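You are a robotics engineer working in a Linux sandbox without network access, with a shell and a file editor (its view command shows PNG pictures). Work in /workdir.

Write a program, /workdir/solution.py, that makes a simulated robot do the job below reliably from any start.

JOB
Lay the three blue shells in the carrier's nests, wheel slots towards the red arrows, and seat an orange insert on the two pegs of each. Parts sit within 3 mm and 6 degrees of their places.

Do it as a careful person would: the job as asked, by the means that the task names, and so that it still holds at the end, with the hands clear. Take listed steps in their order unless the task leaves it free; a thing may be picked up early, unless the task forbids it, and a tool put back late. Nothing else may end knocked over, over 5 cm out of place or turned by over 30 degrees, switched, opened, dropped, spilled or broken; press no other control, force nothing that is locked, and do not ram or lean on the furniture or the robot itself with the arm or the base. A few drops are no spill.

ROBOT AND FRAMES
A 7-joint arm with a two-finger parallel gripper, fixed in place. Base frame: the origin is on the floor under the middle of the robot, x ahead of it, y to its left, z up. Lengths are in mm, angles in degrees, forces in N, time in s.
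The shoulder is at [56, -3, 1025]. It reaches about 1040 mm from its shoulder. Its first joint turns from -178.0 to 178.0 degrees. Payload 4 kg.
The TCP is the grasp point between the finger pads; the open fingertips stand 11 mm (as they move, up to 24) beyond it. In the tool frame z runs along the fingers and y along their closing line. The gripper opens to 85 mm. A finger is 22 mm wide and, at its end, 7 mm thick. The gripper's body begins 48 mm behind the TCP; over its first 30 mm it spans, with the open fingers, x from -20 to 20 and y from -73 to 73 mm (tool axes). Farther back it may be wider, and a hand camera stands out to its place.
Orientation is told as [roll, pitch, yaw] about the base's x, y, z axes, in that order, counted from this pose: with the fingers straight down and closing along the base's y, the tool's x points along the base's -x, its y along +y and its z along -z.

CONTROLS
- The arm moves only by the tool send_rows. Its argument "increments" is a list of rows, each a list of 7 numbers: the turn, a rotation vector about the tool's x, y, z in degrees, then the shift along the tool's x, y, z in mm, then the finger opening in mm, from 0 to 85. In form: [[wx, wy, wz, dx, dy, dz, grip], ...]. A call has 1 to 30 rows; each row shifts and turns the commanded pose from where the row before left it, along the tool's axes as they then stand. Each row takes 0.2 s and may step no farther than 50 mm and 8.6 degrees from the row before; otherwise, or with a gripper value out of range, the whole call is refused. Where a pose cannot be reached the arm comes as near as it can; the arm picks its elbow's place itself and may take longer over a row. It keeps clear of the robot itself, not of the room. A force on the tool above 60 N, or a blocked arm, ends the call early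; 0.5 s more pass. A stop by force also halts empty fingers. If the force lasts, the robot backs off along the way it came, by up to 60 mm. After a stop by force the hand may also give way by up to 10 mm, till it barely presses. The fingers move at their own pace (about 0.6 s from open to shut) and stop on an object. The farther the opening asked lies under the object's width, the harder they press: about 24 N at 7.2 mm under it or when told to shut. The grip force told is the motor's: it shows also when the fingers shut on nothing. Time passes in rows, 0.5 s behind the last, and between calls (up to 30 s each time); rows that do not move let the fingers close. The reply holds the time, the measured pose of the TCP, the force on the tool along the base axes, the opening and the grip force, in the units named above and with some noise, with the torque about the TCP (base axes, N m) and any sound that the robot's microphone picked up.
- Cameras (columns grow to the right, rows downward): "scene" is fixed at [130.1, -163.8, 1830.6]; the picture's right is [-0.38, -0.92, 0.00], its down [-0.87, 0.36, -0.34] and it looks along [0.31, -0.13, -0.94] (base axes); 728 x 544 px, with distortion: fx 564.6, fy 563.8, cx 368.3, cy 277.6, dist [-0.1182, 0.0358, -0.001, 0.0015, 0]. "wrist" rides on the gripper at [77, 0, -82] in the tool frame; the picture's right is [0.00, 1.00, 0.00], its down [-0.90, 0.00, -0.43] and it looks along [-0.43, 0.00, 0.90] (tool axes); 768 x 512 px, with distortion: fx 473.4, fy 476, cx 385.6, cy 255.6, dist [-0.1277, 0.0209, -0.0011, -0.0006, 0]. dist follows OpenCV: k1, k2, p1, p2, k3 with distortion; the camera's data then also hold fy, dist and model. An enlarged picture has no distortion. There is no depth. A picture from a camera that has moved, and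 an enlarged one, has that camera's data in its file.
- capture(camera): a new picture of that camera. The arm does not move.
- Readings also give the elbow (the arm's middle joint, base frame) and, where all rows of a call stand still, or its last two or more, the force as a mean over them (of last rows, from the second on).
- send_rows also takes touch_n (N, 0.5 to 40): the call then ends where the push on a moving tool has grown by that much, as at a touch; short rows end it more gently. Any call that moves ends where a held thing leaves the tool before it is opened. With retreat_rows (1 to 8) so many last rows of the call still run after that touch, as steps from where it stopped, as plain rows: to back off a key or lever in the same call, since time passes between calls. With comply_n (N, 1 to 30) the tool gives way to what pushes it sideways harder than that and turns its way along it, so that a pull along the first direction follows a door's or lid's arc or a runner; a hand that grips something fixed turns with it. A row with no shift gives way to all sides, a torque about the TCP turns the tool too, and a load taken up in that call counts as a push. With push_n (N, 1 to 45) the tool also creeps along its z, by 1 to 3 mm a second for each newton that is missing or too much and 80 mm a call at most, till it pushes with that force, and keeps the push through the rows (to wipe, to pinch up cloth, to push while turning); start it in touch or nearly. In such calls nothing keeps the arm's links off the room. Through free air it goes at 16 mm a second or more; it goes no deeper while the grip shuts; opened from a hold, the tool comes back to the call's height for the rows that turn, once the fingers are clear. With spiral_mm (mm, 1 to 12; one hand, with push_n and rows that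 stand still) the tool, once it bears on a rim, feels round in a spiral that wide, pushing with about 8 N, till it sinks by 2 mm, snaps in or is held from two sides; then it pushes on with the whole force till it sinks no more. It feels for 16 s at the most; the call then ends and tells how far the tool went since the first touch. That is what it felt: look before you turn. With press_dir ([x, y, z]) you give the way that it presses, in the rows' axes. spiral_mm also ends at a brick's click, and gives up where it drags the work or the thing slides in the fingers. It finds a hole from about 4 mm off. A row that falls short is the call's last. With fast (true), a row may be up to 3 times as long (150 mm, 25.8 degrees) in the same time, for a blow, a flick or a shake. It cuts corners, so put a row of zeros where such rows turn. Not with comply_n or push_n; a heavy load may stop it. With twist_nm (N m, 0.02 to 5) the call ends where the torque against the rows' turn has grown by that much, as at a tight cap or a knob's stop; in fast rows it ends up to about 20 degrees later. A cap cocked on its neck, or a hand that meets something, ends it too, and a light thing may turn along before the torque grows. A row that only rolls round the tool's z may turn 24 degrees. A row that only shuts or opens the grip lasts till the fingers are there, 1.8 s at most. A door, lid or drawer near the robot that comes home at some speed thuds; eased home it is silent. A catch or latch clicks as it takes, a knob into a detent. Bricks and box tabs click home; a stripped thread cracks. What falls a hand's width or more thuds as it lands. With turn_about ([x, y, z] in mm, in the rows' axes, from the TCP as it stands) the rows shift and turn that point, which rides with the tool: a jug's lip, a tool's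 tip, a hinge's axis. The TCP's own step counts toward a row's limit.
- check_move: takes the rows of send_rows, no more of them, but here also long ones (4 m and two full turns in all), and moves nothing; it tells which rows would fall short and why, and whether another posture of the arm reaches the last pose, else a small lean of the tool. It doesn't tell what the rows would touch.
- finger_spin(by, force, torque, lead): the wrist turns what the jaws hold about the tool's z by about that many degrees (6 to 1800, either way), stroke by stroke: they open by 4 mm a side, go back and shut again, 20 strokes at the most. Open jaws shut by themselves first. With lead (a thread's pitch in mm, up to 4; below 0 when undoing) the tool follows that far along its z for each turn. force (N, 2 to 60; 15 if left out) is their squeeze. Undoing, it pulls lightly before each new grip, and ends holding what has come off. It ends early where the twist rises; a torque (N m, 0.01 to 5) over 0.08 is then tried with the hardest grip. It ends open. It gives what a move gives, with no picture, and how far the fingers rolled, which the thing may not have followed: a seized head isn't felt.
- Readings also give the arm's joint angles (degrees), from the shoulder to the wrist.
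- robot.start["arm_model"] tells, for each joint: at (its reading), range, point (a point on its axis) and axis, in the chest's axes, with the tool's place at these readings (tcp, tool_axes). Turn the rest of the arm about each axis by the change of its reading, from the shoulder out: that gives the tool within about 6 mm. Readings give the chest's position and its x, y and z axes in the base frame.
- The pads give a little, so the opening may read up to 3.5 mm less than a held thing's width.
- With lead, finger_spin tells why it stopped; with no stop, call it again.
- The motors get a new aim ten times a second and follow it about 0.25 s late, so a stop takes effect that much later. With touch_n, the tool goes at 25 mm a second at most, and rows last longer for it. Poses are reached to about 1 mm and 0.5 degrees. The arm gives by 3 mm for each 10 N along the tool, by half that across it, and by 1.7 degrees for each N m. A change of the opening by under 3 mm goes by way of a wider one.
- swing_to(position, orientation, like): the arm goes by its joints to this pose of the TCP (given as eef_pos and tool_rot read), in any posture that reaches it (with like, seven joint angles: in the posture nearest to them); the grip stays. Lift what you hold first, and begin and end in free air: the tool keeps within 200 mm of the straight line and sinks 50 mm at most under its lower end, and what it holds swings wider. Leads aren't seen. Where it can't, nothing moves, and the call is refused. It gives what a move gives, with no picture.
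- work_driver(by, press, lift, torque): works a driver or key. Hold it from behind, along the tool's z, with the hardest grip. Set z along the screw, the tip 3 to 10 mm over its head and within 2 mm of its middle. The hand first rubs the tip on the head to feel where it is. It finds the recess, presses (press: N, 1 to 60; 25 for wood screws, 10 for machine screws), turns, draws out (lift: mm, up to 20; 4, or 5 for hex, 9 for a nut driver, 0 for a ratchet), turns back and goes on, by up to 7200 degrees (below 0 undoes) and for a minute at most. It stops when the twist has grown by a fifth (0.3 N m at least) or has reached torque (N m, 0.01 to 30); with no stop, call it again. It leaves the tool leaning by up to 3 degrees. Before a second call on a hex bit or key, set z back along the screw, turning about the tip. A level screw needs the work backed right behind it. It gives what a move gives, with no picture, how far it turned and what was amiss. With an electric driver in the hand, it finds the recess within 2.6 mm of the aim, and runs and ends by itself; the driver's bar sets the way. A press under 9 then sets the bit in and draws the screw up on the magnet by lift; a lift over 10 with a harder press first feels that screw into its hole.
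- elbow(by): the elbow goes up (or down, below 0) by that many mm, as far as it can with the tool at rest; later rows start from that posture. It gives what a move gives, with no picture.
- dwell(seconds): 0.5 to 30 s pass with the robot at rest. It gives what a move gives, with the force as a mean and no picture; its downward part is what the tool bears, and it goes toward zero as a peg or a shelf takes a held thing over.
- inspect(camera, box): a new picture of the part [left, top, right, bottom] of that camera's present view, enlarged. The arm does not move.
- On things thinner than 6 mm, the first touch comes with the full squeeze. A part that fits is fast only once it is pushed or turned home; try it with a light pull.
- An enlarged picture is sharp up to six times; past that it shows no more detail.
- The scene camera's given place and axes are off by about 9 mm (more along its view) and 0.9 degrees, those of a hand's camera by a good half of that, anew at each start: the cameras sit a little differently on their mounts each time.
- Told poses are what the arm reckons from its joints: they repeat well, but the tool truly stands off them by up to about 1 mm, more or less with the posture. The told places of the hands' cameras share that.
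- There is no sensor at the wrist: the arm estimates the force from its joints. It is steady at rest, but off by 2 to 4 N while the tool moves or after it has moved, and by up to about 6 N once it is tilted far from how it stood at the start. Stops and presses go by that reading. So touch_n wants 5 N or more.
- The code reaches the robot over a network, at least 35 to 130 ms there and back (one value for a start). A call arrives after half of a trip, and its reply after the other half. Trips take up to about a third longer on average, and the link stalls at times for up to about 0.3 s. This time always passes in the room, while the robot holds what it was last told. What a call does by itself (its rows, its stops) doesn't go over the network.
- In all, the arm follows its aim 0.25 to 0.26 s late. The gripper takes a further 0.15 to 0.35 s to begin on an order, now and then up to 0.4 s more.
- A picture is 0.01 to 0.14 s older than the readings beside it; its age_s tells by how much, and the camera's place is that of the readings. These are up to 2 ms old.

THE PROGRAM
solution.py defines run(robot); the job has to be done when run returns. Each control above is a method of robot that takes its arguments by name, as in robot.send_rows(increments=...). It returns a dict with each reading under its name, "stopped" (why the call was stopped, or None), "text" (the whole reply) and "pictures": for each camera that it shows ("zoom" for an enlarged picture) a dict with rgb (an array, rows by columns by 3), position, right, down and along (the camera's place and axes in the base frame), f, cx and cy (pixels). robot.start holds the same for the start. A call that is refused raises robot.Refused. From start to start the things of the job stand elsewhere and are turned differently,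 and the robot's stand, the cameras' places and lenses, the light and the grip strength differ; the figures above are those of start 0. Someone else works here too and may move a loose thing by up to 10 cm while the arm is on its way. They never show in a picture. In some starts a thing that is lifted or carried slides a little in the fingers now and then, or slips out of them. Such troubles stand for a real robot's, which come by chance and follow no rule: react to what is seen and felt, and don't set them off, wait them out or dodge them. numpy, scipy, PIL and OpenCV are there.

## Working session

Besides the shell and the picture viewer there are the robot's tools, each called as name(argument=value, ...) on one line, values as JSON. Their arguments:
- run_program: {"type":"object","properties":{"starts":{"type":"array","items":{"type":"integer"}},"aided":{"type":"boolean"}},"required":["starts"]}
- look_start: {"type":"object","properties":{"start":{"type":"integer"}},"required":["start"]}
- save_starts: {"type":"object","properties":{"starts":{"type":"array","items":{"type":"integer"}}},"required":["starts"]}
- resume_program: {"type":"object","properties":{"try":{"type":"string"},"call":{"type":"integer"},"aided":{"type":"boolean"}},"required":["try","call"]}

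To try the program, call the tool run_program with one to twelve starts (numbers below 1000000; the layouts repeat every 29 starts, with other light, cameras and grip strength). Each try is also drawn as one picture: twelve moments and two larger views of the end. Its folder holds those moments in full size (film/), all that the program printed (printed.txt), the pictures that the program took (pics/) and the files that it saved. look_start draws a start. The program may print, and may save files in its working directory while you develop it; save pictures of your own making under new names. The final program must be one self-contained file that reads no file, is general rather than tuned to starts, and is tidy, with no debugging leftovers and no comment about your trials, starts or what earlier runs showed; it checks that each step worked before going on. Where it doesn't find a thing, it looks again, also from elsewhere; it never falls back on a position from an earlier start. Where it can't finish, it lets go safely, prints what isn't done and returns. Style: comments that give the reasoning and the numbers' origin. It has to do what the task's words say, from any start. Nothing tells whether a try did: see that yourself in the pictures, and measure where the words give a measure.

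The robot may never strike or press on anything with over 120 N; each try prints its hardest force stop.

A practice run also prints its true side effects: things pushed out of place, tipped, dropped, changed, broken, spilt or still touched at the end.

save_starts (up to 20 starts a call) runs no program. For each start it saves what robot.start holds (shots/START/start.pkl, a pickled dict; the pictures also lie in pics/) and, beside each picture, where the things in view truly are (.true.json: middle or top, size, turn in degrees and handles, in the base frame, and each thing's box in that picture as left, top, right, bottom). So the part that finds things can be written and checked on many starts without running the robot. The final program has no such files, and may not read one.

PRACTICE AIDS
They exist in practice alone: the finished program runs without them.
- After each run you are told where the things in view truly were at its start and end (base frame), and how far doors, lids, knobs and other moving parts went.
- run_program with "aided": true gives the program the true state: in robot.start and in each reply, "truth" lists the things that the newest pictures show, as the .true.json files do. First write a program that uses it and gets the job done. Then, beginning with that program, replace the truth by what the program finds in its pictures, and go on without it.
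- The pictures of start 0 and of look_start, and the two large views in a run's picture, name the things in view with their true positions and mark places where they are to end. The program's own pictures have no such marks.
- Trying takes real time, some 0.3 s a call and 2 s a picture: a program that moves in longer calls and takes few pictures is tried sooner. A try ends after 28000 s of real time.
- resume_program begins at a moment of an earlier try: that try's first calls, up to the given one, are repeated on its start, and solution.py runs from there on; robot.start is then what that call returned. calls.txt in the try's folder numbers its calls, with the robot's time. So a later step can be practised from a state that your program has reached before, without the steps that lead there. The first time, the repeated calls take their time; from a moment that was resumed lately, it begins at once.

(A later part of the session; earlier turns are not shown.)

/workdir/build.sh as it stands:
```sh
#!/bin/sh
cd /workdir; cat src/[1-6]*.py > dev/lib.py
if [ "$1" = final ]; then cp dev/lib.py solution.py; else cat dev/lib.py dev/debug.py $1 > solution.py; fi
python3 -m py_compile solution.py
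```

```bash
cd /workdir && cat src/6_job.py | head -400
```

```text
# ------------------------------------------------------------------------------------ the job

CARRY = 88.0        # TCP over the bench: a held shell then passes 17 above those in the nests
SHELL_GRIP = (6.0, 0.0, 31.0)       # at its widest, with the pads 8 down over the rim
# Walls at which a shell can be pinched: a point on the rim, the way the wall faces, its lean.
WALLS = [((-62.4, 0, 21.5), 180, 35), ((62.4, 0, 19.5), 0, 35)] + [
    ((x, side * y, z), side * facing, lean) for side in (-1, 1) for (x, y, z), facing, lean in
    (((-49.8, 23.0, 24.0), 130, 25), ((6.0, 38.7, 28.5), 90, 22), ((52.6, 22.7, 22.5), 46, 25))]
SPARE = 10.0        # the fingers come down on an insert opened this much wider than it
# Ways to take an insert, as a point on the closing line and its direction. Only the grip by the
# long sides is stiff enough for seating; the others serve to get it out of an awkward place.
SIDES, ENDS, SLANTS = ((0, 0, 0), 90), ((0, -6, 0), 0), [((4.6, 1.2, 0), -34), ((-4.6, 1.2, 0), 34)]
LANE = -108.0       # x of the way round the carrier's front: an insert passes the shells by 15
# Where to look for parts, as y in the carrier's frame; one view covers some 300 to each side.
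CARRIER_VIEWS, SHELL_VIEWS, INSERT_VIEWS = (0, -150, 150), (-380, -650, 300), (200, -100, 450, -400)
ROUNDS = 30         # six parts take eight to twelve rounds; the rest is for mishaps


class Job:
    def __init__(self, robot):
        self.robot, self.arm = robot, Arm(robot)
        self.mount, self.carrier, self.card, self.bench = TOLD_MOUNT, None, None, None
        self.shells = {}        # by nest: the pose of a shell that was seen to lie right in it
        self.seated = set()     # the nests whose insert was seen to be seated
        self.missed = []        # the places of parts at which a grip has failed
        self.taken_at = None    # while a part is held: the tool's pose and opening when it took it

    # ---- looking

    def look(self):
        return View(self.robot.capture(camera="wrist")["pictures"]["wrist"], self.arm.tool, self.mount)

    def zoom(self, points, margin):
        """An enlarged view of these points, with a margin in mm around them. It has its own
        exposure, so that light things are not washed out as they are in the whole picture."""
        whole = View(self.robot.start["pictures"]["wrist"], self.arm.tool, self.mount)
        pixels, size = whole.pixels(points), np.array(whole.rgb.shape[1::-1])
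        border = margin * whole.focal[0] / norm(points[0] - whole.camera[:3, 3])
        low = np.clip(pixels.min(0) - border, 0, size - 32)
        high = np.clip(pixels.max(0) + border, low + 32, size)
        reply = self.robot.inspect(camera="wrist", box=[int(edge) for edge in (*low, *high)])
        return View(reply["pictures"]["zoom"], self.arm.tool, self.mount)

    def measure(self, shape, guess, reach):
        """The pose of a part that is within the reach of where it is expected, or None."""
        view = self.zoom(apply(guess, shape.corners), reach + 3)
        found, hits = locate([view], [shape], guess, [5, 5, 5, 8, 8, 5], reach)
        return found if hits > FOUND else None

    def track(self, shape, guess, reach, name):
        """Measure a part that has to be there."""
        found = self.measure(shape, guess, reach)
        if found is None:
            raise Trouble(f"the {name} is not where it was")
        return found

    def vantage(self, target, yaw):
        """A pose that points the fingers at the target, from above shoulder height and from near
        enough to stay clear of the card. The camera is on the far side: that is mid-range for
        the last joint, and the fingers hide nothing but the floor."""
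        out = (target - self.arm.shoulder) * [1, 1, 0]
        place = self.arm.shoulder + out * min(1, 440 / norm(out)) + 85 * UP
        return hand(place, yaw + 180, tip_to(place - target))

    def overview(self, y):
        goal = self.vantage(apply(self.carrier, [80, y, 0]), yaw_of(self.carrier))
        self.travel(goal)
        if self.arm.elbow_aside() > 50:     # each turn of the hand swings it out a little for good
            self.arm.swing(goal)
        return self.look()

    def free_spot(self, view, wish, radius):
        """The place nearest to the wish where there is bare mat, and room for the hand."""
        step = 4
        wish = np.array([*wish[:2], self.bench])
        grid = square(wish, 300, step)
        bare = view.sample(cv2.medianBlur(view.mask(is_mat), 5), grid) > 0.5
        room = cv2.distanceTransform(np.pad(bare, 1).astype(np.uint8), cv2.DIST_L2, 5)[1:-1, 1:-1]
        for spot in sorted(grid[room * step > radius], key=lambda spot: norm(spot - wish)):
            if self.arm.reaches(hand(spot + [0, 0, CARRY + 50], 0)) and all(
                    self.clearance(hand(spot + 25 * UP, yaw)) > 10 for yaw in range(0, 360, 90)):
                return spot
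        raise Trouble("there is no free place on the bench")

    # ---- moving

    def clearance(self, T, opening=OPEN):
        """How far the hand at T stays in front of, beside or above the card."""
        x, y, z = apply(inv(self.card) @ T, hand_corners(opening)).T
        return np.max([(CARD_SLOPE * z - x) / np.hypot(1, CARD_SLOPE), abs(y) - CARD_HALF_WIDTH,
                       z - CARD_HEIGHT], 0).min()

    def lifted(self, T):
        return at_height(T, max(T[2, 3], self.bench + CARRY))

    def travel(self, goal):
        """Up to carrying height, across, and down to the goal. Where the straight way across comes
        near the card, it goes round at 130 before it, where the hand can turn freely."""
        step = 40 if self.taken_at is None else 25
        if self.arm.tool[2, 3] < self.bench + CARRY - 3:
            self.arm.move(self.lifted(self.arm.tool), 15)
        over = self.lifted(goal)
        if min(self.clearance(T, self.arm.opening) for T in self.arm.line(over)) < 12:
            for end in (self.arm.tool, over):
                back = max(0, (inv(self.card) @ end)[0, 3] + 130)
                self.arm.move(pose(end[:3, :3], end[:3, 3] - back * self.card[:3, 0]), step)
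        self.arm.move(over, step)
        if goal[2, 3] < over[2, 3] - 3:
            self.arm.move(goal, 15)

    def way_round(self, part, grip, opening, yaw=0, target=None):
        """Of the two ways round to take a part, the one that keeps the hand off the card and the
        last joint farthest from its stops, also at the target. Gives the tool's pose on the part."""
        def cost(on_part):
            poses = [T @ on_part for T in (part, target) if T is not None]
            return max(abs(self.arm.twist(T)) - 100 * min(0, self.clearance(T, opening) - 5) for T in poses)
        return min((hand(grip, yaw + turn) for turn in (0, 180)), key=cost)

    def misses(self, place):
        return sum(norm(place[:2] - other[:2]) < 15 for other in self.missed)

    def hover(self, part, goal, back, opening):
        """Go to where the fingers point at their goal on a part, from so far back."""
        if self.clearance(goal, opening) < -3:      # the model of the hand is 3 or more too full
            self.missed.append(part[:3, 3])
            raise Trouble("the card is in the hand's way")
        self.arm.grip(opening)
        self.travel(goal @ flat(0, 0, -back))

    def take(self, part, goal, free, widths):
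        """Go to the goal, the last stretch by feel, and shut the fingers. They have the part as
        planned if they got there and then stand between the two widths."""
        arm, opening = self.arm, self.arm.fingers
        self.missed.append(part[:3, 3])
        arm.move(goal @ flat(0, 0, -free), 10, within=1)
        if arm.feel(goal, 2.5) > 2.8:
            raise Trouble("the fingers did not get down to the part")
        if not widths[0] < arm.grip(0) < widths[1]:
            arm.grip(opening)
            raise Trouble("the fingers did not close on the part as they should")
        self.missed.pop()
        self.taken_at = arm.tool, opening

    def release(self, opening):
        self.arm.grip(opening)
        self.taken_at = None

    def put_down(self, goal, opening):
        """Carry the held part to the goal, lower it till it touches, and let it go. It may hang
        askew, so the last 25 are felt."""
        self.travel(raised(goal, 25))
        self.arm.feel(raised(goal, -3), 2.5)
        self.release(opening)

    def recover(self):
        """After a mishap: put back what is still held, on the place that it left free, and rise.
        What fell may have hit the finished work, so that is then looked over."""
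        if self.taken_at is not None:
            place, opening = self.taken_at
            if self.arm.grip(0) > 1:
                self.put_down(place, opening)
            self.release(opening)
            for y in list(self.shells):
                self.check(y)
        if self.bench is not None:
            self.arm.move(self.lifted(self.arm.tool @ flat(0, 0, -20)), 15)

    # ---- the carrier

    def find_carrier(self):
        arm = self.arm
        # Straight up is safe from any start. The swing then gives the elbow-up posture, high enough
        # to stay over the card even where it sinks by its 50.
        arm.move(at_height(arm.tool, arm.shoulder[2] + 125))
        heading = bearing(arm.wrist(arm.tool))
        ahead = flat(*arm.shoulder, heading)
        arm.swing(ahead @ hand([400, 0, 125], 180))
        for turn in (0, 35, 70, 35, 0, -35, -70):       # a view is some 70 degrees wide
            target = apply(ahead @ flat(0, 0, 0, turn), [580, 0, -260])
            arm.move(self.vantage(target, heading + turn))
            carrier = spot_carrier(self.look())
            if carrier is not None:
                break
        else:
            raise Trouble("the carrier was not found")
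        # One tilted view from above and three upright ones from different sides fix the camera.
        arm.move(self.vantage(apply(carrier, [80, 0, 0]), yaw_of(carrier)))
        views = [self.look()]
        for x, y, z, yaw in ((-30, -40, 170, 90), (-20, 0, 200, 180), (-30, 40, 170, 270)):
            arm.move(carrier @ hand([x, y, z], yaw))
            views.append(self.look())
        self.mount, carrier = calibrate(views, carrier)
        views[0].camera = views[0].tool @ self.mount
        behind = carrier @ flat(95, 0, -PLATE)      # the card stands just behind the plate's edge
        self.card, _ = locate(views[:1], [CARD], behind, [20, 40, 0, 0, 0, 5], 45)
        self.carrier, self.bench = carrier, carrier[2, 3] - PLATE

    def nest(self, y):
        return self.carrier @ flat(0, y, 0)

    def on_carrier(self, place, margin):
        """Whether a place is within the margin of the ground that the three laid shells cover."""
        x, y, _ = apply(inv(self.carrier), place)
        return abs(x) < SHELL_LENGTH / 2 + margin and abs(y) < NESTS[2] + SHELL_WIDTH / 2 + margin

    def check(self, y):
        """Look closely at a nest, and note whether its shell lies right and its insert is seated."""
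        self.seated.discard(y)
        self.shells.pop(y, None)
        self.travel(self.nest(y) @ hand([-25, 0, CARRY - PLATE], 180))
        shell = self.measure(SHELL, self.nest(y), 4)
        if shell is not None and near(shell, self.nest(y), 2, 3):       # the job allows 3 and 6
            self.shells[y] = shell
            seat = shell @ flat(0, 0, SHELL_FLOOR)
            insert = self.measure(INSERT, seat, 3)
            if insert is not None and near(insert, seat, 1.2, 3):
                self.seated.add(y)

    # ---- shells

    def loose_shell(self, view, whole, choose=lambda place: True):
        """The loose shell in the view that is easiest to get, or None. It must be wholly in the
        camera's whole picture, to be measured."""
        guesses = spot_shells(view, self.card, self.shells.values())
        for guess in sorted(guesses, key=lambda T: gap(T, self.carrier)[0] + 200 * self.misses(T[:3, 3])):
            corners = apply(guess, SHELL.corners)
            pixels = whole.pixels(corners)
            if choose(guess[:3, 3]) and np.all((pixels > 0) & (pixels < whole.rgb.shape[1::-1])):
                shell = fit_shell(self.zoom(corners, 20), guess)
                if shell is not None:
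                    return shell
        return None

    def next_shell(self):
        """The shell to take next, and an overview of its surroundings. One that lies astray on the
        carrier comes first, and no other is brought until the open nests are seen to be bare."""
        for y in CARRIER_VIEWS:
            view = self.overview(y)
            close = self.zoom(apply(self.carrier, ring(mirrored([(-120, 200), (110, 200)]), 0)), 0)
            shell = self.loose_shell(close, view, lambda place: self.on_carrier(place, SHELL_LENGTH / 2))
            if shell is not None:
                return shell, view
            if all(ring_seen(close, [self.nest(y)]) > 0.75 for y in NESTS if y not in self.shells):
                break
        else:
            raise Trouble("something lies on a nest")
        for y in SHELL_VIEWS:
            view = self.overview(y)
            shell = self.loose_shell(view, view)
            if shell is not None:
                return shell, view
        raise Trouble("no loose shell was found")

    def shell_round(self):
        """Lay a shell, or bring it to where it can be taken. The farthest nest is filled first,
        so that no shell is carried over another."""
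        shell, view = self.next_shell()
        misses = self.misses(shell[:3, 3])
        if misses % 3 == 0 and self.arm.reaches(self.lifted(shell @ hand(SHELL_GRIP, 0))):
            self.lay_shell(shell, max(set(NESTS) - set(self.shells), key=lambda y: gap(shell, self.nest(y))))
        else:
            self.fetch_shell(shell, view, misses // 2)

    def lay_shell(self, shell, y):
        """Take a shell across its width and lay it in a nest."""
        arm, nest = self.arm, self.nest(y)
        on_shell = self.way_round(shell, SHELL_GRIP, OPEN, target=nest)
        self.hover(shell, shell @ on_shell, 25, OPEN)
        shell = self.track(SHELL, shell, 8, "shell")        # there is only 2.7 to spare on each side
        self.take(shell, shell @ on_shell, 14, (SHELL_WIDTH - 4, SHELL_WIDTH + 3))
        self.travel(self.lifted(nest @ on_shell))
        held = self.track(SHELL, arm.tool @ inv(on_shell), 15, "held shell")
        goal = nest @ inv(held) @ arm.tool
        arm.move(raised(goal, 12), 10, within=1)
        if arm.feel(raised(goal, -4), 2) > 9:       # 5 too high: it rests on a nest's wall at best
            raise Trouble("something lies under the shell")
        self.release(OPEN)
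        self.check(y)

    def fetch_shell(self, shell, view, choice):
        """Pinch a wall of a shell that is hemmed in or too far for an upright hand, and bring it
        to a free place. At a wall that faces the robot the hand leans, which adds 150 to its reach."""
        arm = self.arm
        home = (arm.shoulder - shell[:3, 3]) * [1, 1, 0]
        walls = sorted(WALLS, key=lambda wall: abs(wrap(yaw_of(shell) + wall[1] - bearing(home))))
        rim, facing, lean = walls[choice % 3]
        back = spin(facing * UP) @ spin([0, lean, 0]) @ UP
        place = rim + back * (fingertips(0) - 8)        # the pads take the top 8 of the wall
        on_shell = max((hand(place, facing + turn, tip_to(back)) for turn in (-90, 90)),
                       key=lambda T: min(self.clearance(shell @ T), 40) - abs(arm.twist(shell @ T)) / 10)
        # Within 620 of the shoulder both the leaning and the upright hand are well within reach.
        spot = self.free_spot(view, arm.shoulder - home * min(1, 620 / norm(home)), SHELL_LENGTH / 2 + 15)
        self.hover(shell, shell @ on_shell, 50, OPEN)       # open wide, the fingers hide less of it
        shell = self.track(SHELL, shell, 8, "shell")
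        arm.grip(20)
        self.take(shell, shell @ on_shell, 15, (0.8, 7))
        self.put_down(flat(*spot, yaw_of(shell)) @ on_shell, 16)
        arm.move(arm.tool @ flat(0, 0, -40), 10)

    # ---- inserts

    def insert_round(self):
        """Find a loose insert, and take it on by one step."""
        for y in INSERT_VIEWS:
            view, z = self.overview(y), self.bench + 15
            patches = insert_patches(view, on_bench(view, orange_mask(view, z), self.card), z)
            for place in sorted((place for _, place in patches),
                                key=lambda place: norm(place - self.arm.shoulder) + 100 * self.misses(place)):
                if any(norm(place - self.shells[nest][:3, 3]) < 10 for nest in self.seated):
                    continue
                first = self.zoom(square(place, 35, 70).reshape(-1, 3), 5)
                insert = fit_insert([first], place)
                if insert is not None:
                    return self.handle_insert(insert, first, view)
        raise Trouble("no loose insert was found")

    def handle_insert(self, insert, first, overview):
        """Look at an insert from close by, and choose a grip that has not failed on it yet."""
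        y = min(set(NESTS) - self.seated, key=lambda y: gap(insert, self.nest(y)))
        # Fingertips that do not reach its underside ride over it. Any deeper than 2, and they would
        # meet the shell's floor before the pegs are well in the holes.
        grip, opening = (0, 0, fingertips(INSERT_WIDTH) - 2), INSERT_WIDTH + SPARE
        on_insert = self.way_round(levelled(insert), grip, opening, target=self.shells[y])
        above = raised(levelled(insert) @ on_insert, 45)
        self.arm.grip(opening)
        self.travel(raised(above, max(0, 3 * (5 - self.clearance(above, opening)))))
        insert = fit_insert([first, self.zoom(apply(insert, INSERT.corners), 15)], insert[:3, 3])
        if insert is None:
            raise Trouble("the insert is not where it was")
        # Outside a shell, what an insert leans on is in the way at one of its long sides.
        leaning = tilt(insert) > 8 and not self.on_carrier(insert[:3, 3], 0)
        grips = [ENDS, SIDES, *SLANTS] if leaning else [SIDES, ENDS, *SLANTS]
        choice = grips[self.misses(insert[:3, 3]) % len(grips)]
        if choice != SIDES:
            return self.lay_flat(insert, *choice, overview)
        if tilt(insert) > 8:
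            self.hover(insert, insert @ on_insert, 40, opening)
        self.take(insert, insert @ on_insert, 12, (INSERT_WIDTH - 3.5, INSERT_WIDTH + 2))
        self.seat(inv(insert) @ self.arm.tool, y)

    def lay_flat(self, insert, through, direction, overview):
        """Take an insert along this line with an upright hand, and lay it on the open mat."""
        spot = self.free_spot(overview, insert[:3, 3], INSERT_LENGTH / 2 + 22)
        line = levelled(insert @ flat(*through, direction))
        corners = apply(inv(line) @ insert, INSERT.corners * [1, 1, 0])
        corners = corners[abs(corners[:, 1]) < 11]      # what comes between the pads
        ends = corners[[corners[:, 0].argmin(), corners[:, 0].argmax()]]
        span = np.ptp(ends[:, 0])
        between = line @ flat(ends[:, 0].mean(), 0, ends[:, 2].min())
        goal = between @ self.way_round(between, (0, 0, fingertips(span + SPARE) - 1), span + SPARE, yaw=90)
        self.hover(insert, goal, 45, span + SPARE)
        self.track(INSERT, insert, 3, "insert")
        self.take(insert, goal, 25, (span - 6, INSERT_LENGTH + 2))
        self.put_down(pose(goal[:3, :3], spot + fingertips(span) * UP), INSERT_LENGTH + SPARE)

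    def bring_insert(self, goal):
        """Carry the held insert to a pose over a shell. From beside the carrier it goes low and
        round the front: should it slip, it lands flat on the mat and not among the shells."""
        arm = self.arm
        if self.on_carrier(arm.tool[:3, 3], INSERT_LENGTH / 2):
            return self.travel(goal)
        low = PLATE + 10 + fingertips(INSERT_WIDTH) + 12    # 10 over an insert on its stand
        start, end = (self.carrier @ hand([LANE, T[1, 3], low - PLATE], yaw_of(T @ pose(DOWN, [0, 0, 0])))
                      for T in inv(self.carrier) @ [arm.tool, goal])
        for way in (at_height(arm.tool, self.bench + low), start, end, at_height(end, goal[2, 3]), goal):
            arm.move(way, 20)

    def seat(self, on_insert, y):
        """Put the held insert's holes over the pegs, and slide it down them."""
        arm, shell = self.arm, self.shells[y]
        # From 36 up and 25 towards the tail, the camera sees the pegs past the insert.
        self.bring_insert(shell @ flat(-25, 0, 36) @ on_insert)
        pegs, hits = locate([self.zoom(apply(shell, PEGS.corners), 12)], [PEGS], shell, [1, 1, 0, 0, 0, 0.1], 2)
        shell = pegs if hits > FOUND else self.track(SHELL, shell, 4, "shell")     # a glint may hide them
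        held = self.held_insert(inv(on_insert), 8)
        for attempt in range(3):
            arm.move(raised(seating(shell, held), 11), 10, within=1)
            held = self.held_insert(held, 3)
            arm.move(raised(seating(shell, held), 7.5), 2, within=0.3)
            arm.feel(seating(shell, held), 1)
            for push in (None, {"spiral_mm": 2} if attempt else {}):
                if push is not None:        # a steady push slides it off the pegs' round tips
                    arm.send([[0] * 6] * 4, push_n=10, **push)
                held = self.held_insert(held, 3)
                holes = apply(inv(shell) @ arm.tool @ held, ring(PEG_PLACES, 0))
                if holes[:, 2].max() < PEG_TOP - 1.5 and abs(holes[:, :2] - PEG_PLACES).max() < 1.2:
                    self.release(INSERT_WIDTH + 5)      # any wider, and the fingers meet the walls
                    return self.check(y)
        raise Trouble("the insert did not go onto the pegs")

    def held_insert(self, guess, reach):
        """The held insert's pose in the tool's frame."""
        return inv(self.arm.tool) @ self.track(INSERT, self.arm.tool @ guess, reach, "held insert")

    # ---- all together

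    def round(self):
        """One step of the job; gives True once all of it is done and has been checked again."""
        if self.carrier is None:
            self.find_carrier()
```

```bash
cd /workdir && cat src/6_job.py | tail -n +401; cat dev/debug.py; cat dev/lg.sh; cat dev/h.py
```

```text
        elif self.taken_at is not None:
            self.recover()
        elif len(self.shells) < len(NESTS):
            self.shell_round()
        elif len(self.seated) < len(NESTS):
            self.insert_round()
        else:
            for y in NESTS:
                self.check(y)
            return len(self.seated) == len(NESTS)
        return False

    def attempt(self, step):
        try:
            return step()
        except (Trouble, self.robot.Refused) as trouble:
            print(f"Setback: {trouble}")
            if step != self.recover:
                self.attempt(self.recover)
            return False


def seating(shell, held):
    """The tool's pose that has the held insert's holes round the foot of the pegs. The finger on
    the keys' side comes down on a rib 3 high, so the hand leans by 4 degrees to let the other one,
    and the holes with it, go deeper."""
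    roll = np.degrees(np.arcsin(-held[2, 1])) - 4
    hinge = flat(0, PEG_PLACES[0][1], 0)
    return shell @ flat(0, 0, SHELL_FLOOR) @ hinge @ nudge([0, 0, 0, roll, 0, 0]) @ inv(hinge) @ inv(held)


def run(robot):
    job = Job(robot)
    done = any(job.attempt(job.round) for _ in range(ROUNDS))
    job.attempt(job.recover)
    if done:
        print("Done: three shells lie in the nests, each with an insert seated on its pegs.")
    else:
        print(f"Not done: {len(NESTS) - len(job.shells)} of the shells are not known to lie in their nests, "
              f"and {len(NESTS) - len(job.seated)} of the inserts are not known to be seated.")


# ==== development logging
import sys as _sys, pickle as _pk, functools as _ft
_log=open('log.txt','w'); _J=[None]
def _sh(T):
    if T is None: return None
    if isinstance(T,np.ndarray) and T.shape==(4,4):
        C=_J[0].carrier if _J[0] is not None and _J[0].carrier is not None else np.eye(4); T=inv(C)@T
        if T[2,2]<0: T=T@pose(DOWN,[0,0,0])
        y,l=yaw_and_lean(T[:3,:3]); return '(%.1f %.1f %.1f y%.1f t%.1f,%.1f)'%(*T[:3,3],y,l[0],l[1])
    if isinstance(T,np.ndarray): return str(T.round(1).tolist())
    if isinstance(T,(tuple,list)): return '['+' '.join(str(_sh(t)) for t in T)+']'
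    if isinstance(T,float): return '%.2f'%T
    if isinstance(T,View): return 'v%s'%getattr(T,'n','')
    if isinstance(T,Shape): return [k for k,v in globals().items() if v is T][0]
    if isinstance(T,(Job,Arm)) or 'dict_values' in str(type(T)): return ''
    return T
def _p(*a): print(*a,file=_log,flush=True)
def _wrap(o,n,pre=False,state=False):
    f=getattr(o,n)
    @_ft.wraps(f)
    def g(*a,**k):
        if pre: _p('>>',n,*map(_sh,a))
        try: r=f(*a,**k)
        except Trouble as e:
            if not hasattr(e,'seen'): e.seen=1; _p('!!',n,e)
            raise
        if state:
            A=a[0]; R=A.reply; _p('     ',n,*map(_sh,a[1:] if n!='send' else []),k or '','->',_sh(r) if not isinstance(r,str) else r[:90],_sh(A.tool),'op',R['opening'],'F',R['ft_force'],'t',R['time'],np.round(R['joint angles']).astype(int).tolist())
        elif not pre: _p('   ',n,*map(_sh,a[:3]),'->',_sh(r))
        return r
    setattr(o,n,g)
class _G:
    def __getattr__(s,n): return globals()[n]
    def __setattr__(s,n,v): globals()[n]=v
for _n in ('locate','fit_insert','spot_shells','spot_carrier','fit_shell'): _wrap(_G(),_n)
for _n in ('move','feel','grip','swing'): _wrap(Arm,_n,state=True)
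for _n in ('find_carrier','shell_round','lay_shell','fetch_shell','insert_round','handle_insert','lay_flat','seat','check','recover','put_down','take','bring_insert'):
    if hasattr(Job,_n): _wrap(Job,_n,pre=True)
_wrap(Job,'free_spot')
_send=Arm.send
def _send2(s,steps,**k):
    r=_send(s,steps,**k)
    if 'push_n' in k: _p('      push',k,_sh(s.tool),s.reply['ft_force'],r,[l for l in s.reply['text'].split('\n') if 'went' in l])
    return r
Arm.send=_send2
_solve=solve
def solve(a,b,c):
    x,h=_solve(a,b,c)
    if len(b)>6: _p('    cal',x.round(2).tolist(),np.round(h,2).tolist())
    return x,h
_N=[0]
for _n in ('look','zoom'):
    def _mk(f):
        def g(s,*a):
            v=f(s,*a); _N[0]+=1; v.n=_N[0]
            _pk.dump(dict(jpg=cv2.imencode('.png',v.rgb.astype(np.uint8))[1],tool=v.tool,camera=v.camera,focal=v.focal,centre=v.centre,dist=v.dist,carrier=s.carrier,card=s.card),open('v%03d.pkl'%v.n,'wb')); return v
        return g
    setattr(Job,_n,_mk(getattr(Job,_n)))
_init=Job.__init__
def _init2(s,r): _init(s,r); _J[0]=s
Job.__init__=_init2
#!/bin/sh
# lg.sh run from-pattern [lines]
f=$(ls -d /workdir/runs/$1*|tail -1)/log.txt
awk -v p="$2" -v k="${4:-1}" '$0~p{n++} n>=k' $f | sed 's/ t [0-9.]* \[.*$//; s/ -> None / -> /; s/{.within.: [0-9.]*}//; s/^ *//' | cut -c1-190 | head -${3:-60}
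import sys; sys.path.insert(0,'/workdir/dev')
import lib,pickle,time,glob,os,re; from lib import *; from pm import montage
np.set_printoptions(suppress=True,precision=2,linewidth=200)
def load(run,n):
    f=glob.glob(f'/workdir/runs/{run}*/v{n:03d}.pkl')[0] if '/' not in run else f'{run}/v{n:03d}.pkl'
    d=pickle.load(open(f,'rb')); v=View.__new__(View)
    v.rgb=cv2.imdecode(d['jpg'],1).astype(np.float32); v.layers={}
    for k in ('tool','camera','focal','centre','dist','carrier','card'): setattr(v,k,d[k])
    return v
def P(x,y,z,yaw,a=0,b=0): return pose(spin([a,b,0])@spin(yaw*UP),[x,y,z])
def show(T,C=np.eye(4)):
    if T is None: return None
    T=inv(C)@T; y,l=yaw_and_lean(T[:3,:3]); return '(%.2f %.2f %.2f y%.1f t%.1f,%.1f)'%(*T[:3,3],y,l[0],l[1])
def draw(v,items=(),label=None):
    im=np.ascontiguousarray(v.rgb[:,:,::-1].astype(np.uint8))
    for sh,T in items:
        if T is None: continue
        Q,_=sh.outline(inv(v.camera)@T)
        for p in v.pixels(apply(T,Q)): cv2.circle(im,tuple(int(round(c*16)) for c in np.clip(p,-1e4,1e4)),14,(255,0,255),-1,cv2.LINE_AA,4)
    if label: cv2.putText(im,str(label),(5,30),0,1,(0,255,255),2)
    return im
if __name__=='__main__':
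    run=sys.argv[1]; ns=list(map(int,sys.argv[2:]))
    montage([draw(load(run,n),label=n) for n in ns],min(3,len(ns)),500 if len(ns)>2 else 700,'/tmp/a.png')
```

```bash
cd /workdir && ./build.sh && echo ok
```

```text
ok
```

run_program(starts=[0,33,43])

```text
start 0: the program ran to its end; ended at 301 s after 226 calls; force stops 0; side effects: none; picture: runs/015_start0/film.png
truly, at the start (base frame, mm): blue mouse shell middle [452.0, -296.0, 774.0], turned -7.0 degrees; orange button insert middle [438.0, 156.0, 780.0], turned -82.0 degrees; blue mouse shell middle [476.0, -425.0, 774.0], turned 9.0 degrees; orange button insert middle [499.0, 150.0, 779.0], turned -97.0 degrees; blue mouse shell middle [458.0, -622.0, 774.0], turned 96.0 degrees; orange button insert middle [562.0, 160.0, 780.0], turned -89.0 degrees; shell carrier middle [505.0, -75.0, 769.0], turned -90.0 degrees
truly, at the end (base frame, mm): blue mouse shell middle [505.0, 26.0, 786.0], turned 0.0 degrees; orange button insert middle [504.0, 26.0, 776.0], turned -1.0 degrees; blue mouse shell middle [505.0, -74.0, 786.0], turned 0.0 degrees; orange button insert middle [505.0, -74.0, 776.0], turned 0.0 degrees; blue mouse shell middle [504.0, -174.0, 786.0], turned 0.0 degrees; orange button insert middle [504.0, -174.0, 776.0], turned 0.0 degrees; shell carrier middle [505.0, -75.0, 769.0], turned -90.0 degrees; leaflet middle [677.0, -50.0, 902.0], turned -90.0 degrees; scorched mouse shell middle [680.0, 250.0, 774.0], turned 62.0 degrees; mouse shell middle [868.0, -11.0, 793.0], turned 107.0 degrees; mouse shell middle [898.0, -58.0, 808.0], turned 105.0 degrees; mouse shell middle [895.0, 119.0, 777.0], turned 25.0 degrees
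Done: three shells lie in the nests, each with an insert seated on its pegs.

start 33: the program ran to its end; ended at 493 s after 348 calls; force stops 0; side effects: none; picture: runs/015_start33/film.png
truly, at the start (base frame, mm): blue mouse shell middle [543.0, -599.0, 774.0], turned 106.0 degrees; orange button insert middle [388.0, 160.0, 780.0], turned -88.0 degrees; blue mouse shell middle [477.0, -416.0, 774.0], turned -174.0 degrees; orange button insert middle [432.0, 150.0, 777.0], turned -88.0 degrees; blue mouse shell middle [366.0, -584.0, 774.0], turned 135.0 degrees; orange button insert middle [512.0, 160.0, 780.0], turned -89.0 degrees; shell carrier middle [455.0, -75.0, 769.0], turned -90.0 degrees
truly, at the end (base frame, mm): blue mouse shell middle [455.0, -174.0, 787.0], turned 0.0 degrees; orange button insert middle [455.0, 26.0, 776.0], turned 0.0 degrees; blue mouse shell middle [455.0, 26.0, 786.0], turned -1.0 degrees; orange button insert middle [455.0, -174.0, 776.0], turned 0.0 degrees; blue mouse shell middle [455.0, -74.0, 786.0], turned 0.0 degrees; orange button insert middle [454.0, -74.0, 776.0], turned 0.0 degrees; shell carrier middle [455.0, -75.0, 769.0], turned -90.0 degrees; leaflet middle [627.0, -50.0, 902.0], turned -90.0 degrees; scorched mouse shell middle [630.0, 250.0, 774.0], turned 62.0 degrees; new scroll wheel middle [456.0, 370.0, 781.0], turned -90.0 degrees; mouse shell middle [811.0, -6.0, 774.0], turned 91.0 degrees; mouse shell middle [818.0, -11.0, 793.0], turned 107.0 degrees; mouse shell middle [848.0, -58.0, 808.0], turned 105.0 degrees; mouse shell middle [845.0, 119.0, 777.0], turned 25.0 degrees
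Setback: the arm was stopped: stopped in row 26: the held thing left the tool; the commanded pose is now the measured one
Setback: the arm was stopped: stopped in row 9: the held thing left the tool; the commanded pose is now the measured one
Setback: the arm was stopped: stopped in row 24: the held thing left the tool; the commanded pose is now the measured one
Setback: the shell is not where it was
Setback: the arm was stopped: stopped in row 9: the held thing left the tool; the commanded pose is now the measured one
Done: three shells lie in the nests, each with an insert seated on its pegs.

start 43: the program ran to its end; ended at 491 s after 346 calls; force stops 0; side effects: none; picture: runs/015_start43/film.png
truly, at the start (base frame, mm): blue mouse shell middle [540.0, -317.0, 774.0], turned 17.0 degrees; orange button insert middle [488.0, 160.0, 780.0], turned -88.0 degrees; blue mouse shell middle [546.0, -452.0, 774.0], turned 170.0 degrees; orange button insert middle [565.0, 148.0, 778.0], turned -97.0 degrees; blue mouse shell middle [499.0, -599.0, 774.0], turned 143.0 degrees; orange button insert middle [612.0, 160.0, 780.0], turned -89.0 degrees
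truly, at the end (base frame, mm): blue mouse shell middle [554.0, 25.0, 786.0], turned 0.0 degrees; orange button insert middle [554.0, 25.0, 776.0], turned 0.0 degrees; blue mouse shell middle [554.0, -75.0, 786.0], turned 0.0 degrees; orange button insert middle [554.0, -75.0, 776.0], turned 0.0 degrees; blue mouse shell middle [554.0, -174.0, 786.0], turned 0.0 degrees; orange button insert middle [554.0, -175.0, 776.0], turned 0.0 degrees; shell carrier middle [555.0, -75.0, 769.0], turned -90.0 degrees; leaflet middle [727.0, -50.0, 902.0], turned -90.0 degrees; scorched mouse shell middle [730.0, 250.0, 774.0], turned 62.0 degrees; new scroll wheel middle [556.0, 370.0, 781.0], turned -90.0 degrees; mouse shell middle [948.0, -59.0, 808.0], turned 105.0 degrees; mouse shell middle [945.0, 118.0, 777.0], turned 25.0 degrees
Setback: the arm was stopped: stopped in row 13: the held thing left the tool; the commanded pose is now the measured one
Setback: the insert did not go onto the pegs
Setback: the arm was stopped: stopped in row 2: the held thing left the tool; the commanded pose is now the measured one
Done: three shells lie in the nests, each with an insert seated on its pegs.
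```

View /workdir/runs/015_start43/film.png

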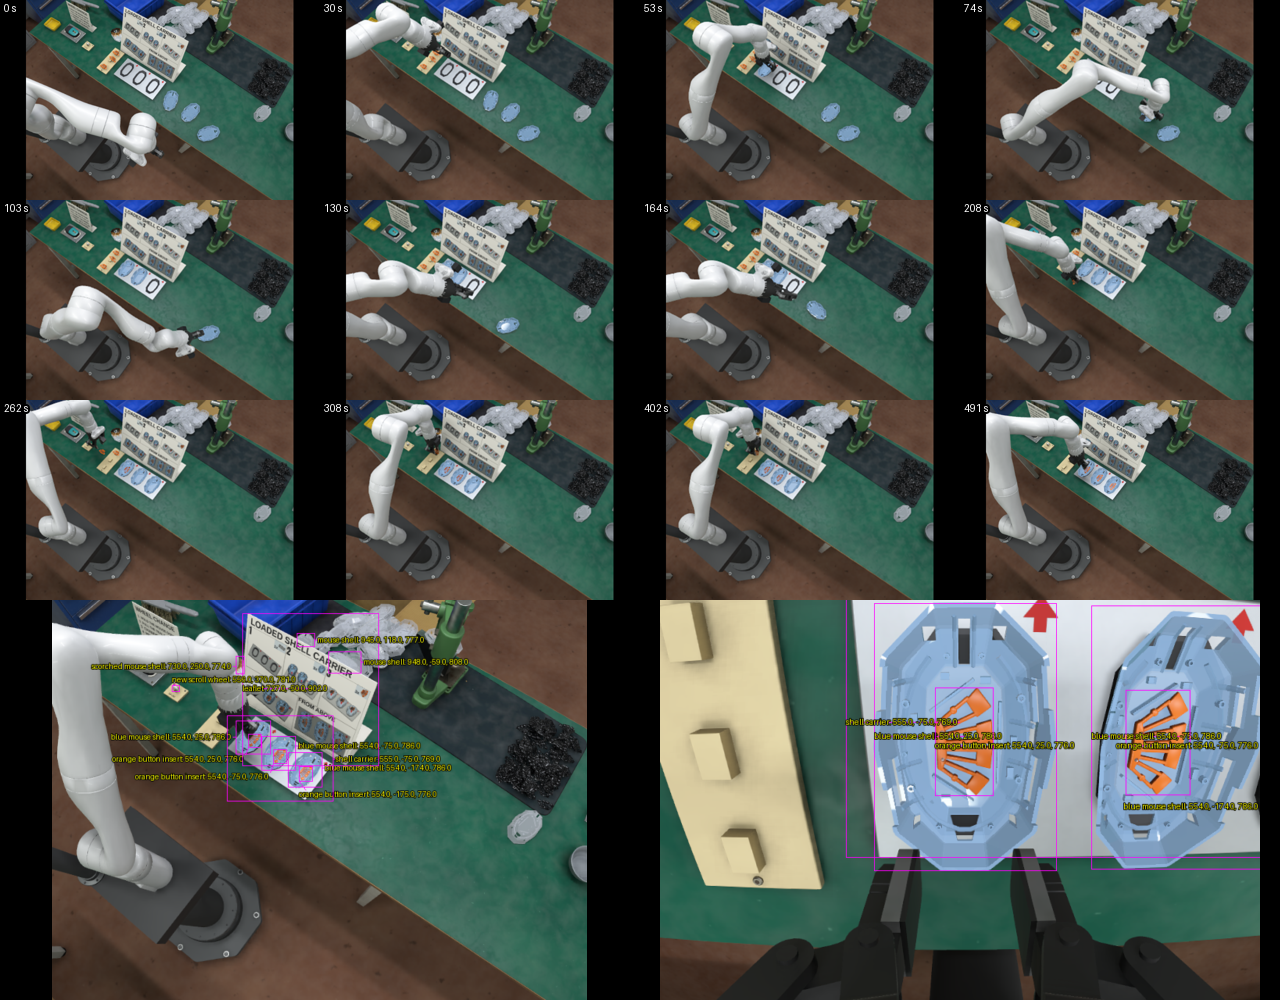

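```bash
cd /workdir && grep -n '^>>\|^!!' runs/015_start43/log.txt | cut -c1-150 | head -80; echo; dev/lg.sh 015_start0 '>> seat' 28
```

```text
1:>> find_carrier 
14:>> shell_round 
28:>> lay_shell  (-17.3 -241.8 -9.3 y16.6 t0.1,0.1) 100.00
33:>> take  (-15.5 -241.9 -11.2 y16.5 t0.1,0.2) (-9.7 -240.3 19.8 y-163.5 t0.1,0.2) 14 [75.60 82.60]
43:>> check  100.00
48:>> shell_round 
62:>> lay_shell  (-11.6 -375.5 -9.8 y170.6 t0.3,-0.0) 0.00
67:>> take  (-11.1 -376.8 -11.5 y170.2 t-0.1,-0.2) (-17.1 -375.7 19.5 y-9.8 t-0.1,-0.2) 14 [75.60 82.60]
77:>> check  0.00
82:>> shell_round 
96:>> fetch_shell  (-58.0 -522.6 -9.3 y142.7 t0.1,-0.3) v25 0
103:>> take  (-58.9 -523.4 -11.2 y142.4 t-0.2,-0.1) (-115.6 -479.7 21.0 y52.5 t-21.5,-27.9) 15 [0.80 7]
107:>> put_down  (-142.2 -360.8 20.4 y52.4 t-21.3,-27.7) 16
114:>> shell_round 
129:>> lay_shell  (-85.6 -403.3 -9.6 y142.9 t-0.1,-0.2) -100.00
134:>> take  (-85.4 -404.9 -11.4 y142.7 t0.2,0.1) (-90.1 -401.4 19.7 y142.7 t0.2,0.1) 14 [75.60 82.60]
139:!! move the arm was stopped: stopped in row 13: the held thing left the tool; the commanded pose is now the measured one
140:>> recover 
143:>> check  100.00
147:>> check  0.00
152:>> shell_round 
167:>> lay_shell  (-48.3 -302.2 -9.2 y80.2 t-0.1,0.4) -100.00
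172:>> take  (-47.0 -302.6 -11.4 y80.1 t-0.1,0.1) (-45.9 -296.6 19.6 y-99.9 t-0.1,0.1) 14 [75.60 82.60]
182:>> check  -100.00
187:>> insert_round 
191:>> handle_insert  (-65.8 235.0 8.1 y-88.1 t0.2,0.0) v46 v45
196:>> take  (-66.0 234.8 6.3 y-88.1 t-0.3,-0.1) (-66.0 234.9 28.1 y91.9 t-0.3,-0.1) 12 [24.30 29.80]
200:>> seat  (-555.3 77.4 -749.1 y179.5 t0.2,0.2) 100.00
201:>> bring_insert  (-25.4 100.1 59.2 y179.7 t0.3,0.6)
215:>> check  100.00
220:>> insert_round 
224:>> handle_insert  (11.3 221.8 10.1 y-98.8 t-6.4,-27.3) v55 v54
229:>> lay_flat  (9.8 223.8 4.9 y-93.1 t23.7,17.3) [0 -6 0] 0 v54
235:>> take  (9.8 223.8 4.9 y-93.1 t23.7,17.3) (4.1 223.8 13.8 y176.9 t0.0,0.0) 25 [45.01 57.30]
239:>> put_down  (14.3 327.8 8.7 y176.9 t0.0,0.0) 65.30
245:>> insert_round 
250:>> handle_insert  (19.3 330.0 -11.2 y-94.0 t0.3,0.2) v59 v58
256:>> take  (19.7 330.3 -11.8 y-93.9 t-0.2,0.0) (19.7 330.4 10.0 y86.1 t-0.2,0.0) 12 [24.30 29.80]
260:>> seat  (-555.5 77.0 -747.3 y179.9 t0.0,0.1) 0.00
261:>> bring_insert  (-25.7 -1.0 60.9 y-179.8 t0.1,0.4)
275:>> check  0.00
280:>> insert_round 
284:>> handle_insert  (57.4 234.4 6.8 y-89.0 t0.5,0.7) v68 v67
289:>> take  (58.2 234.8 6.3 y-89.0 t0.3,-0.0) (58.2 234.7 28.0 y-89.0 t0.3,-0.0) 12 [24.30 29.80]
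293:>> seat  (-555.1 77.2 -749.6 y-0.1 t0.2,-0.1) -100.00
294:>> bring_insert  (-25.1 -100.1 58.8 y-0.2 t0.3,0.1)
323:!! seat the insert did not go onto the pegs
324:>> recover 
326:>> put_down  (58.0 235.2 28.1 y-88.9 t0.2,-0.2) 37.80
335:>> check  -100.00
340:>> check  100.00
344:>> check  0.00
349:>> insert_round 
353:>> handle_insert  (57.1 240.1 7.3 y-88.0 t0.8,1.0) v88 v87
358:>> take  (57.7 239.9 6.2 y-88.3 t0.3,-0.3) (57.5 239.8 28.0 y-88.3 t0.3,-0.3) 12 [24.30 29.80]
362:>> seat  (-554.7 78.0 -749.2 y-0.4 t0.1,0.2) -100.00
363:>> bring_insert  (-25.9 -99.9 59.1 y-0.3 t0.2,0.5)
366:!! move the arm was stopped: stopped in row 2: the held thing left the tool; the commanded pose is now the measured one
367:>> recover 
370:>> check  -100.00
375:>> check  100.00
379:>> check  0.00
384:>> insert_round 
388:>> handle_insert  (-110.5 -23.3 -10.3 y72.9 t-0.2,-0.1) v97 v96
394:>> take  (-111.5 -23.8 -12.3 y72.9 t0.1,0.1) (-111.4 -23.8 9.5 y-107.1 t0.1,0.1) 12 [24.30 29.80]
398:>> seat  (-554.5 76.8 -746.9 y179.9 t-0.1,0.0) -100.00
399:>> bring_insert  (-25.4 -101.0 61.2 y180.0 t0.0,0.3)
413:>> check  -100.00
418:>> check  -100.00
422:>> check  0.00
426:>> check  100.00
430:>> recover 

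>> seat  (-504.0 77.9 -750.2 y179.2 t0.3,0.0) 100.00
>> bring_insert  (-23.7 100.6 58.1 y179.6 t0.4,0.4)
move (-65.1 231.4 45.8 y97.9 t-0.4,-0.7) 20  -> (-65.6 231.2 46.5 y98.3 t-0.4,-0.6) op 27.9 F [0.5, -0.1, 0.4]
move (-108.0 231.4 45.8 y97.9 t0.0,0.0) 20  -> (-108.0 231.2 45.1 y97.8 t-0.0,0.1) op 27.9 F [-0.1, 0.8, 0.1]
move (-108.0 100.6 45.8 y179.6 t0.0,0.0) 20  -> (-108.0 101.3 46.7 y179.8 t-0.2,0.0) op 27.9 F [1.3, -0.3, 0.4]
move (-108.0 100.6 58.1 y179.6 t0.0,0.0) 20  -> (-107.9 100.2 58.5 y179.7 t-0.2,0.0) op 27.9 F [-0.1, -1.2, 0.7]
move (-23.7 100.6 58.1 y179.6 t0.4,0.4) 20  -> (-23.8 100.8 57.3 y179.7 t0.5,0.1) op 27.9 F [0.8, -0.3, 0.5]
locate [v38] [PEGS] (0.3 100.3 0.7 y0.2 t0.0,0.4) -> [(0.6 100.7 0.7 y0.2 t0.0,0.4) 1.00]
locate [v39] [INSERT] (-24.4 100.5 36.0 y0.2 t0.2,0.1) -> [(-25.2 100.8 34.5 y-0.3 t0.1,1.4) 0.89]
move (1.6 102.5 37.2 y-179.8 t-4.0,-0.9) 10  -> (1.5 102.4 37.7 y-179.9 t-3.7,-0.7) op 27.9 F [-0.5, 0.2, 0.3]
locate [v40] [INSERT] (0.5 100.8 15.0 y0.0 t-4.1,0.6) -> [(0.7 100.8 15.2 y-0.0 t-4.0,0.2) 0.89]
move (1.5 102.4 33.5 y-179.8 t-4.0,-0.6) 2  -> (2.0 102.5 33.6 y-179.9 t-4.2,-0.5) op 27.9 F [-0.1, -0.8, 1.7]
feel (1.5 102.4 26.0 y-179.8 t-4.0,-0.6) 1  -> 2.46 (1.1 102.4 28.4 y-179.9 t-4.1,-0.5) op 27.9 F [-0.5, -1.1, 1.2]
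locate [v41] [INSERT] (0.2 100.7 5.9 y-0.0 t-4.4,0.4) -> [(0.2 100.7 5.9 y-0.0 t-4.4,0.4) 0.89]
grip 32.80  -> 32.80 (1.0 101.8 28.9 y-179.9 t-4.1,-0.4) op 32.8 F [-0.1, -2.5, 1.6]
>> check  100.00
move (1.0 101.8 76.0 y-179.9 t-4.1,-0.4) 15  -> (0.9 102.8 75.2 y-179.9 t-4.1,-0.5) op 32.8 F [-0.1, -0.1, 1.1]
move (-25.0 100.0 76.0 y180.0 t0.0,0.0) 40  -> (-24.3 100.2 76.1 y180.0 t-0.2,-0.1) op 32.8 F [0.1, -0.3, -0.5]
locate [v42] [SHELL] (-0.0 100.0 0.0 y-0.0 t0.0,0.0) -> [(0.6 101.0 1.1 y0.0 t0.3,0.3) 0.81]
locate [v43] [INSERT] (0.6 101.0 3.1 y0.0 t0.3,0.3) -> [(0.6 100.8 3.0 y-0.8 t0.4,-0.3) 0.99]
>> insert_round 
move (-16.2 177.5 338.3 y-180.0 t3.7,-15.8) 40  -> (-16.0 176.7 338.9 y179.9 t3.8,-15.6) op 32.8 F [-0.2, -1.7, 1.2]
locate [v45] [INSERT] (-4.1 225.4 8.5 y-96.8 t21.7,-1.0) -> [(-4.3 225.5 7.3 y-96.6 t20.5,0.3) 0.99]
fit_insert [v45] [499.6, 150.6, 774.5] -> (-4.3 225.5 7.3 y-96.6 t20.5,0.3)
>> handle_insert  (-4.3 225.5 7.3 y-96.6 t20.5,0.3) v45 v44
grip 37.80  -> 38.10 (-16.0 176.4 338.5 y179.8 t3.8,-15.6) op 38.1 F [0.2, -1.4, 1.5]
move (-4.3 225.5 76.0 y83.4 t0.0,0.0) 40  -> (-4.2 225.9 75.7 y83.6 t-0.1,0.0) op 38.1 F [0.9, 0.5, -0.6]
locate [v46] [INSERT] (-4.3 225.6 6.0 y-96.7 t20.1,-0.8) -> [(-4.1 225.4 6.2 y-96.9 t20.4,-1.3) 0.99]
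```

```bash
cd /workdir && dev/lg.sh 015_start43 '>> seat' 34 3; grep -h 'Setback\|feel' runs/015_start33/log.txt | sed 's/ t [0-9.]* \[.*$//' | cut -c1-170 | tail -8
```

```text
>> seat  (-555.1 77.2 -749.6 y-0.1 t0.2,-0.1) -100.00
>> bring_insert  (-25.1 -100.1 58.8 y-0.2 t0.3,0.1)
move (58.0 235.2 45.8 y-88.9 t0.2,-0.2) 20  -> (57.9 234.8 45.2 y-88.9 t0.2,-0.2) op 28.0 F [-0.3, 0.6, -0.5]
move (-108.0 235.2 45.8 y-88.9 t0.0,0.0) 20  -> (-106.9 235.1 46.4 y-88.9 t0.3,0.3) op 28.0 F [0.0, 0.7, 0.1]
move (-108.0 -100.1 45.8 y-0.2 t0.0,0.0) 20  -> (-108.9 -99.8 46.6 y-0.5 t-0.1,0.0) op 28.0 F [-1.3, 0.2, -0.1]
move (-108.0 -100.1 58.8 y-0.2 t0.0,0.0) 20  -> (-108.4 -100.2 59.2 y-0.4 t-0.1,0.0) op 28.0 F [-2.0, 0.8, -1.1]
move (-25.1 -100.1 58.8 y-0.2 t0.3,0.1) 20  -> (-24.8 -99.8 58.0 y0.1 t0.4,0.1) op 28.0 F [-1.7, -1.2, -0.3]
locate [v70] [PEGS] (0.2 -99.9 0.8 y-0.3 t0.2,0.2) -> [(1.4 -100.2 0.8 y-0.3 t0.2,0.2) 0.65]
locate [v71] [INSERT] (-24.4 -99.5 36.2 y-0.0 t0.2,0.2) -> [(-24.2 -99.6 35.7 y0.5 t0.3,1.6) 0.90]
move (0.2 -98.6 36.9 y-0.6 t-3.8,-1.3) 10  -> (0.7 -97.9 36.9 y-0.3 t-3.9,-1.3) op 28.0 F [-0.8, 2.0, -0.1]
locate [v72] [INSERT] (1.9 -99.4 14.7 y-0.0 t-4.0,0.3) -> [(1.9 -99.4 14.7 y-0.0 t-4.0,0.3) 0.88]
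move (0.2 -98.6 33.4 y-0.6 t-3.8,-1.3) 2  -> (0.4 -97.9 33.6 y-0.3 t-3.9,-1.3) op 28.0 F [0.7, 0.5, -1.1]
feel (0.2 -98.6 25.9 y-0.6 t-3.8,-1.3) 1  -> 4.28 (0.7 -97.8 30.0 y-0.3 t-3.9,-1.3) op 28.0 F [-1.8, 0.2, 0.5]
locate [v73] [INSERT] (1.9 -99.3 7.8 y-0.0 t-4.0,0.3) -> [(1.9 -99.3 7.7 y-0.0 t-4.0,0.2) 0.89]
push {'push_n': 10} (1.0 -97.9 29.9 y-0.3 t-3.7,-1.5) [-2.9, 0.9, 9.5] None []
locate [v74] [INSERT] (2.3 -99.4 7.6 y-0.0 t-3.8,0.0) -> [(2.3 -99.4 7.6 y-0.0 t-3.9,0.0) 0.88]
move (0.1 -98.6 37.0 y-0.6 t-3.8,-1.3) 10  -> (-0.1 -98.6 36.9 y-0.8 t-3.9,-0.9) op 28.0 F [-1.4, 1.0, -2.8]
locate [v75] [INSERT] (1.0 -100.1 14.6 y-0.5 t-4.0,0.6) -> [(0.9 -100.1 14.7 y-0.5 t-4.0,0.6) 0.88]
move (0.2 -98.6 33.4 y-0.6 t-3.8,-1.3) 2  -> (0.4 -98.4 33.5 y-0.8 t-3.6,-1.3) op 28.0 F [0.3, 1.1, -1.2]
feel (0.2 -98.6 25.9 y-0.6 t-3.8,-1.3) 1  -> 4.20 (-0.1 -99.0 30.0 y-0.3 t-3.6,-1.4) op 28.0 F [-0.7, -0.2, 0.0]
locate [v76] [INSERT] (1.1 -100.4 7.8 y-0.0 t-3.7,0.2) -> [(1.2 -100.4 7.7 y-0.1 t-3.8,0.2) 0.89]
push {'push_n': 10, 'spiral_mm': 2} (-2.7 -98.9 27.7 y0.2 t-4.0,-1.1) [0.1, 1.5, 6.7] None ['the tool went since the first touch: [-3.0, 0.2, -2.2]']
locate [v77] [INSERT] (-1.6 -100.5 5.4 y0.4 t-4.2,0.4) -> [(-1.5 -100.4 5.4 y0.4 t-4.1,0.4) 0.88]
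move (0.1 -98.6 37.0 y-0.5 t-3.8,-1.2) 10  -> (0.3 -98.7 37.2 y-0.5 t-3.8,-1.3) op 28.0 F [-1.6, 1.0, -2.5]
locate [v78] [INSERT] (1.6 -100.2 14.9 y-0.3 t-3.9,0.2) -> [(1.5 -100.2 15.0 y-0.3 t-3.9,0.3) 0.88]
move (0.1 -98.6 33.4 y-0.5 t-3.8,-1.3) 2  -> (0.4 -98.9 33.3 y-0.5 t-3.8,-1.3) op 28.0 F [-1.8, 0.0, -0.6]
feel (0.1 -98.6 25.9 y-0.5 t-3.8,-1.3) 1  -> 4.14 (-0.4 -98.1 29.9 y-0.5 t-3.8,-1.3) op 28.0 F [-2.0, -1.0, 1.1]
locate [v79] [INSERT] (0.8 -99.6 7.7 y-0.3 t-3.9,0.3) -> [(0.9 -99.6 7.6 y-0.3 t-3.9,0.2) 0.88]
push {'push_n': 10, 'spiral_mm': 2} (-3.1 -98.6 27.9 y-0.3 t-3.9,-1.5) [0.6, 2.5, 5.8] None ['the tool went since the first touch: [-3.5, 0.0, -2.1]']
locate [v80] [INSERT] (-1.8 -100.1 5.6 y-0.1 t-4.0,0.0) -> [(-1.7 -100.1 5.5 y-0.1 t-4.0,-0.0) 0.88]
!! seat the insert did not go onto the pegs
>> recover 
grip 0  -> 28.00 (-3.1 -98.6 27.9 y-0.3 t-3.9,-1.5) op 28.0 F [0.3, 1.8, 5.4]
>> put_down  (58.0 235.2 28.1 y-88.9 t0.2,-0.2) 37.80
      feel (-26.6 224.6 16.9 y-177.9 t0.0,0.0) 2.50  -> 0.81 (-26.2 224.4 17.5 y-177.8 t0.2,-0.1) op 65.5 F [-0.6, -0.2, 0.8]
      feel (22.2 328.9 4.9 y-177.9 t0.0,0.0) 2.50  -> 4.59 (21.3 328.7 9.4 y-177.7 t-0.2,0.3) op 56.0 F [-1.0, 1.5, 2.1]
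      feel (-45.2 327.8 10.0 y80.5 t-0.2,-0.1) 2.50  -> 1.53 (-45.1 328.1 11.4 y80.5 t0.0,0.0) op 37.5 F [0.3, 0.8, 2.5]
      feel (-0.9 100.7 26.5 y-180.0 t-4.7,0.3) 1  -> 1.80 (-0.3 100.7 28.2 y-180.0 t-4.5,0.2) op 28.0 F [-0.2, -0.2, 1.5]
      feel (56.7 234.9 28.3 y-88.9 t0.9,-0.2) 2.50  -> 0.58 (56.4 234.5 28.6 y-89.3 t1.2,-0.4) op 38.1 F [-0.5, 1.9, 0.5]
      feel (0.3 1.5 26.2 y-0.0 t-4.0,1.2) 1  -> 1.57 (0.3 1.1 27.7 y0.2 t-3.9,1.5) op 28.0 F [-0.4, 1.5, 4.8]
      feel (27.3 328.8 10.1 y92.8 t-0.3,-0.0) 2.50  -> 1.57 (27.3 328.9 11.6 y93.0 t0.0,0.0) op 38.1 F [-1.5, 2.5, 0.8]
      feel (0.3 -98.5 27.6 y179.9 t-4.4,-0.1) 1  -> 0.64 (0.5 -98.8 28.1 y179.9 t-4.1,0.1) op 28.0 F [1.0, -0.8, 2.4]
```

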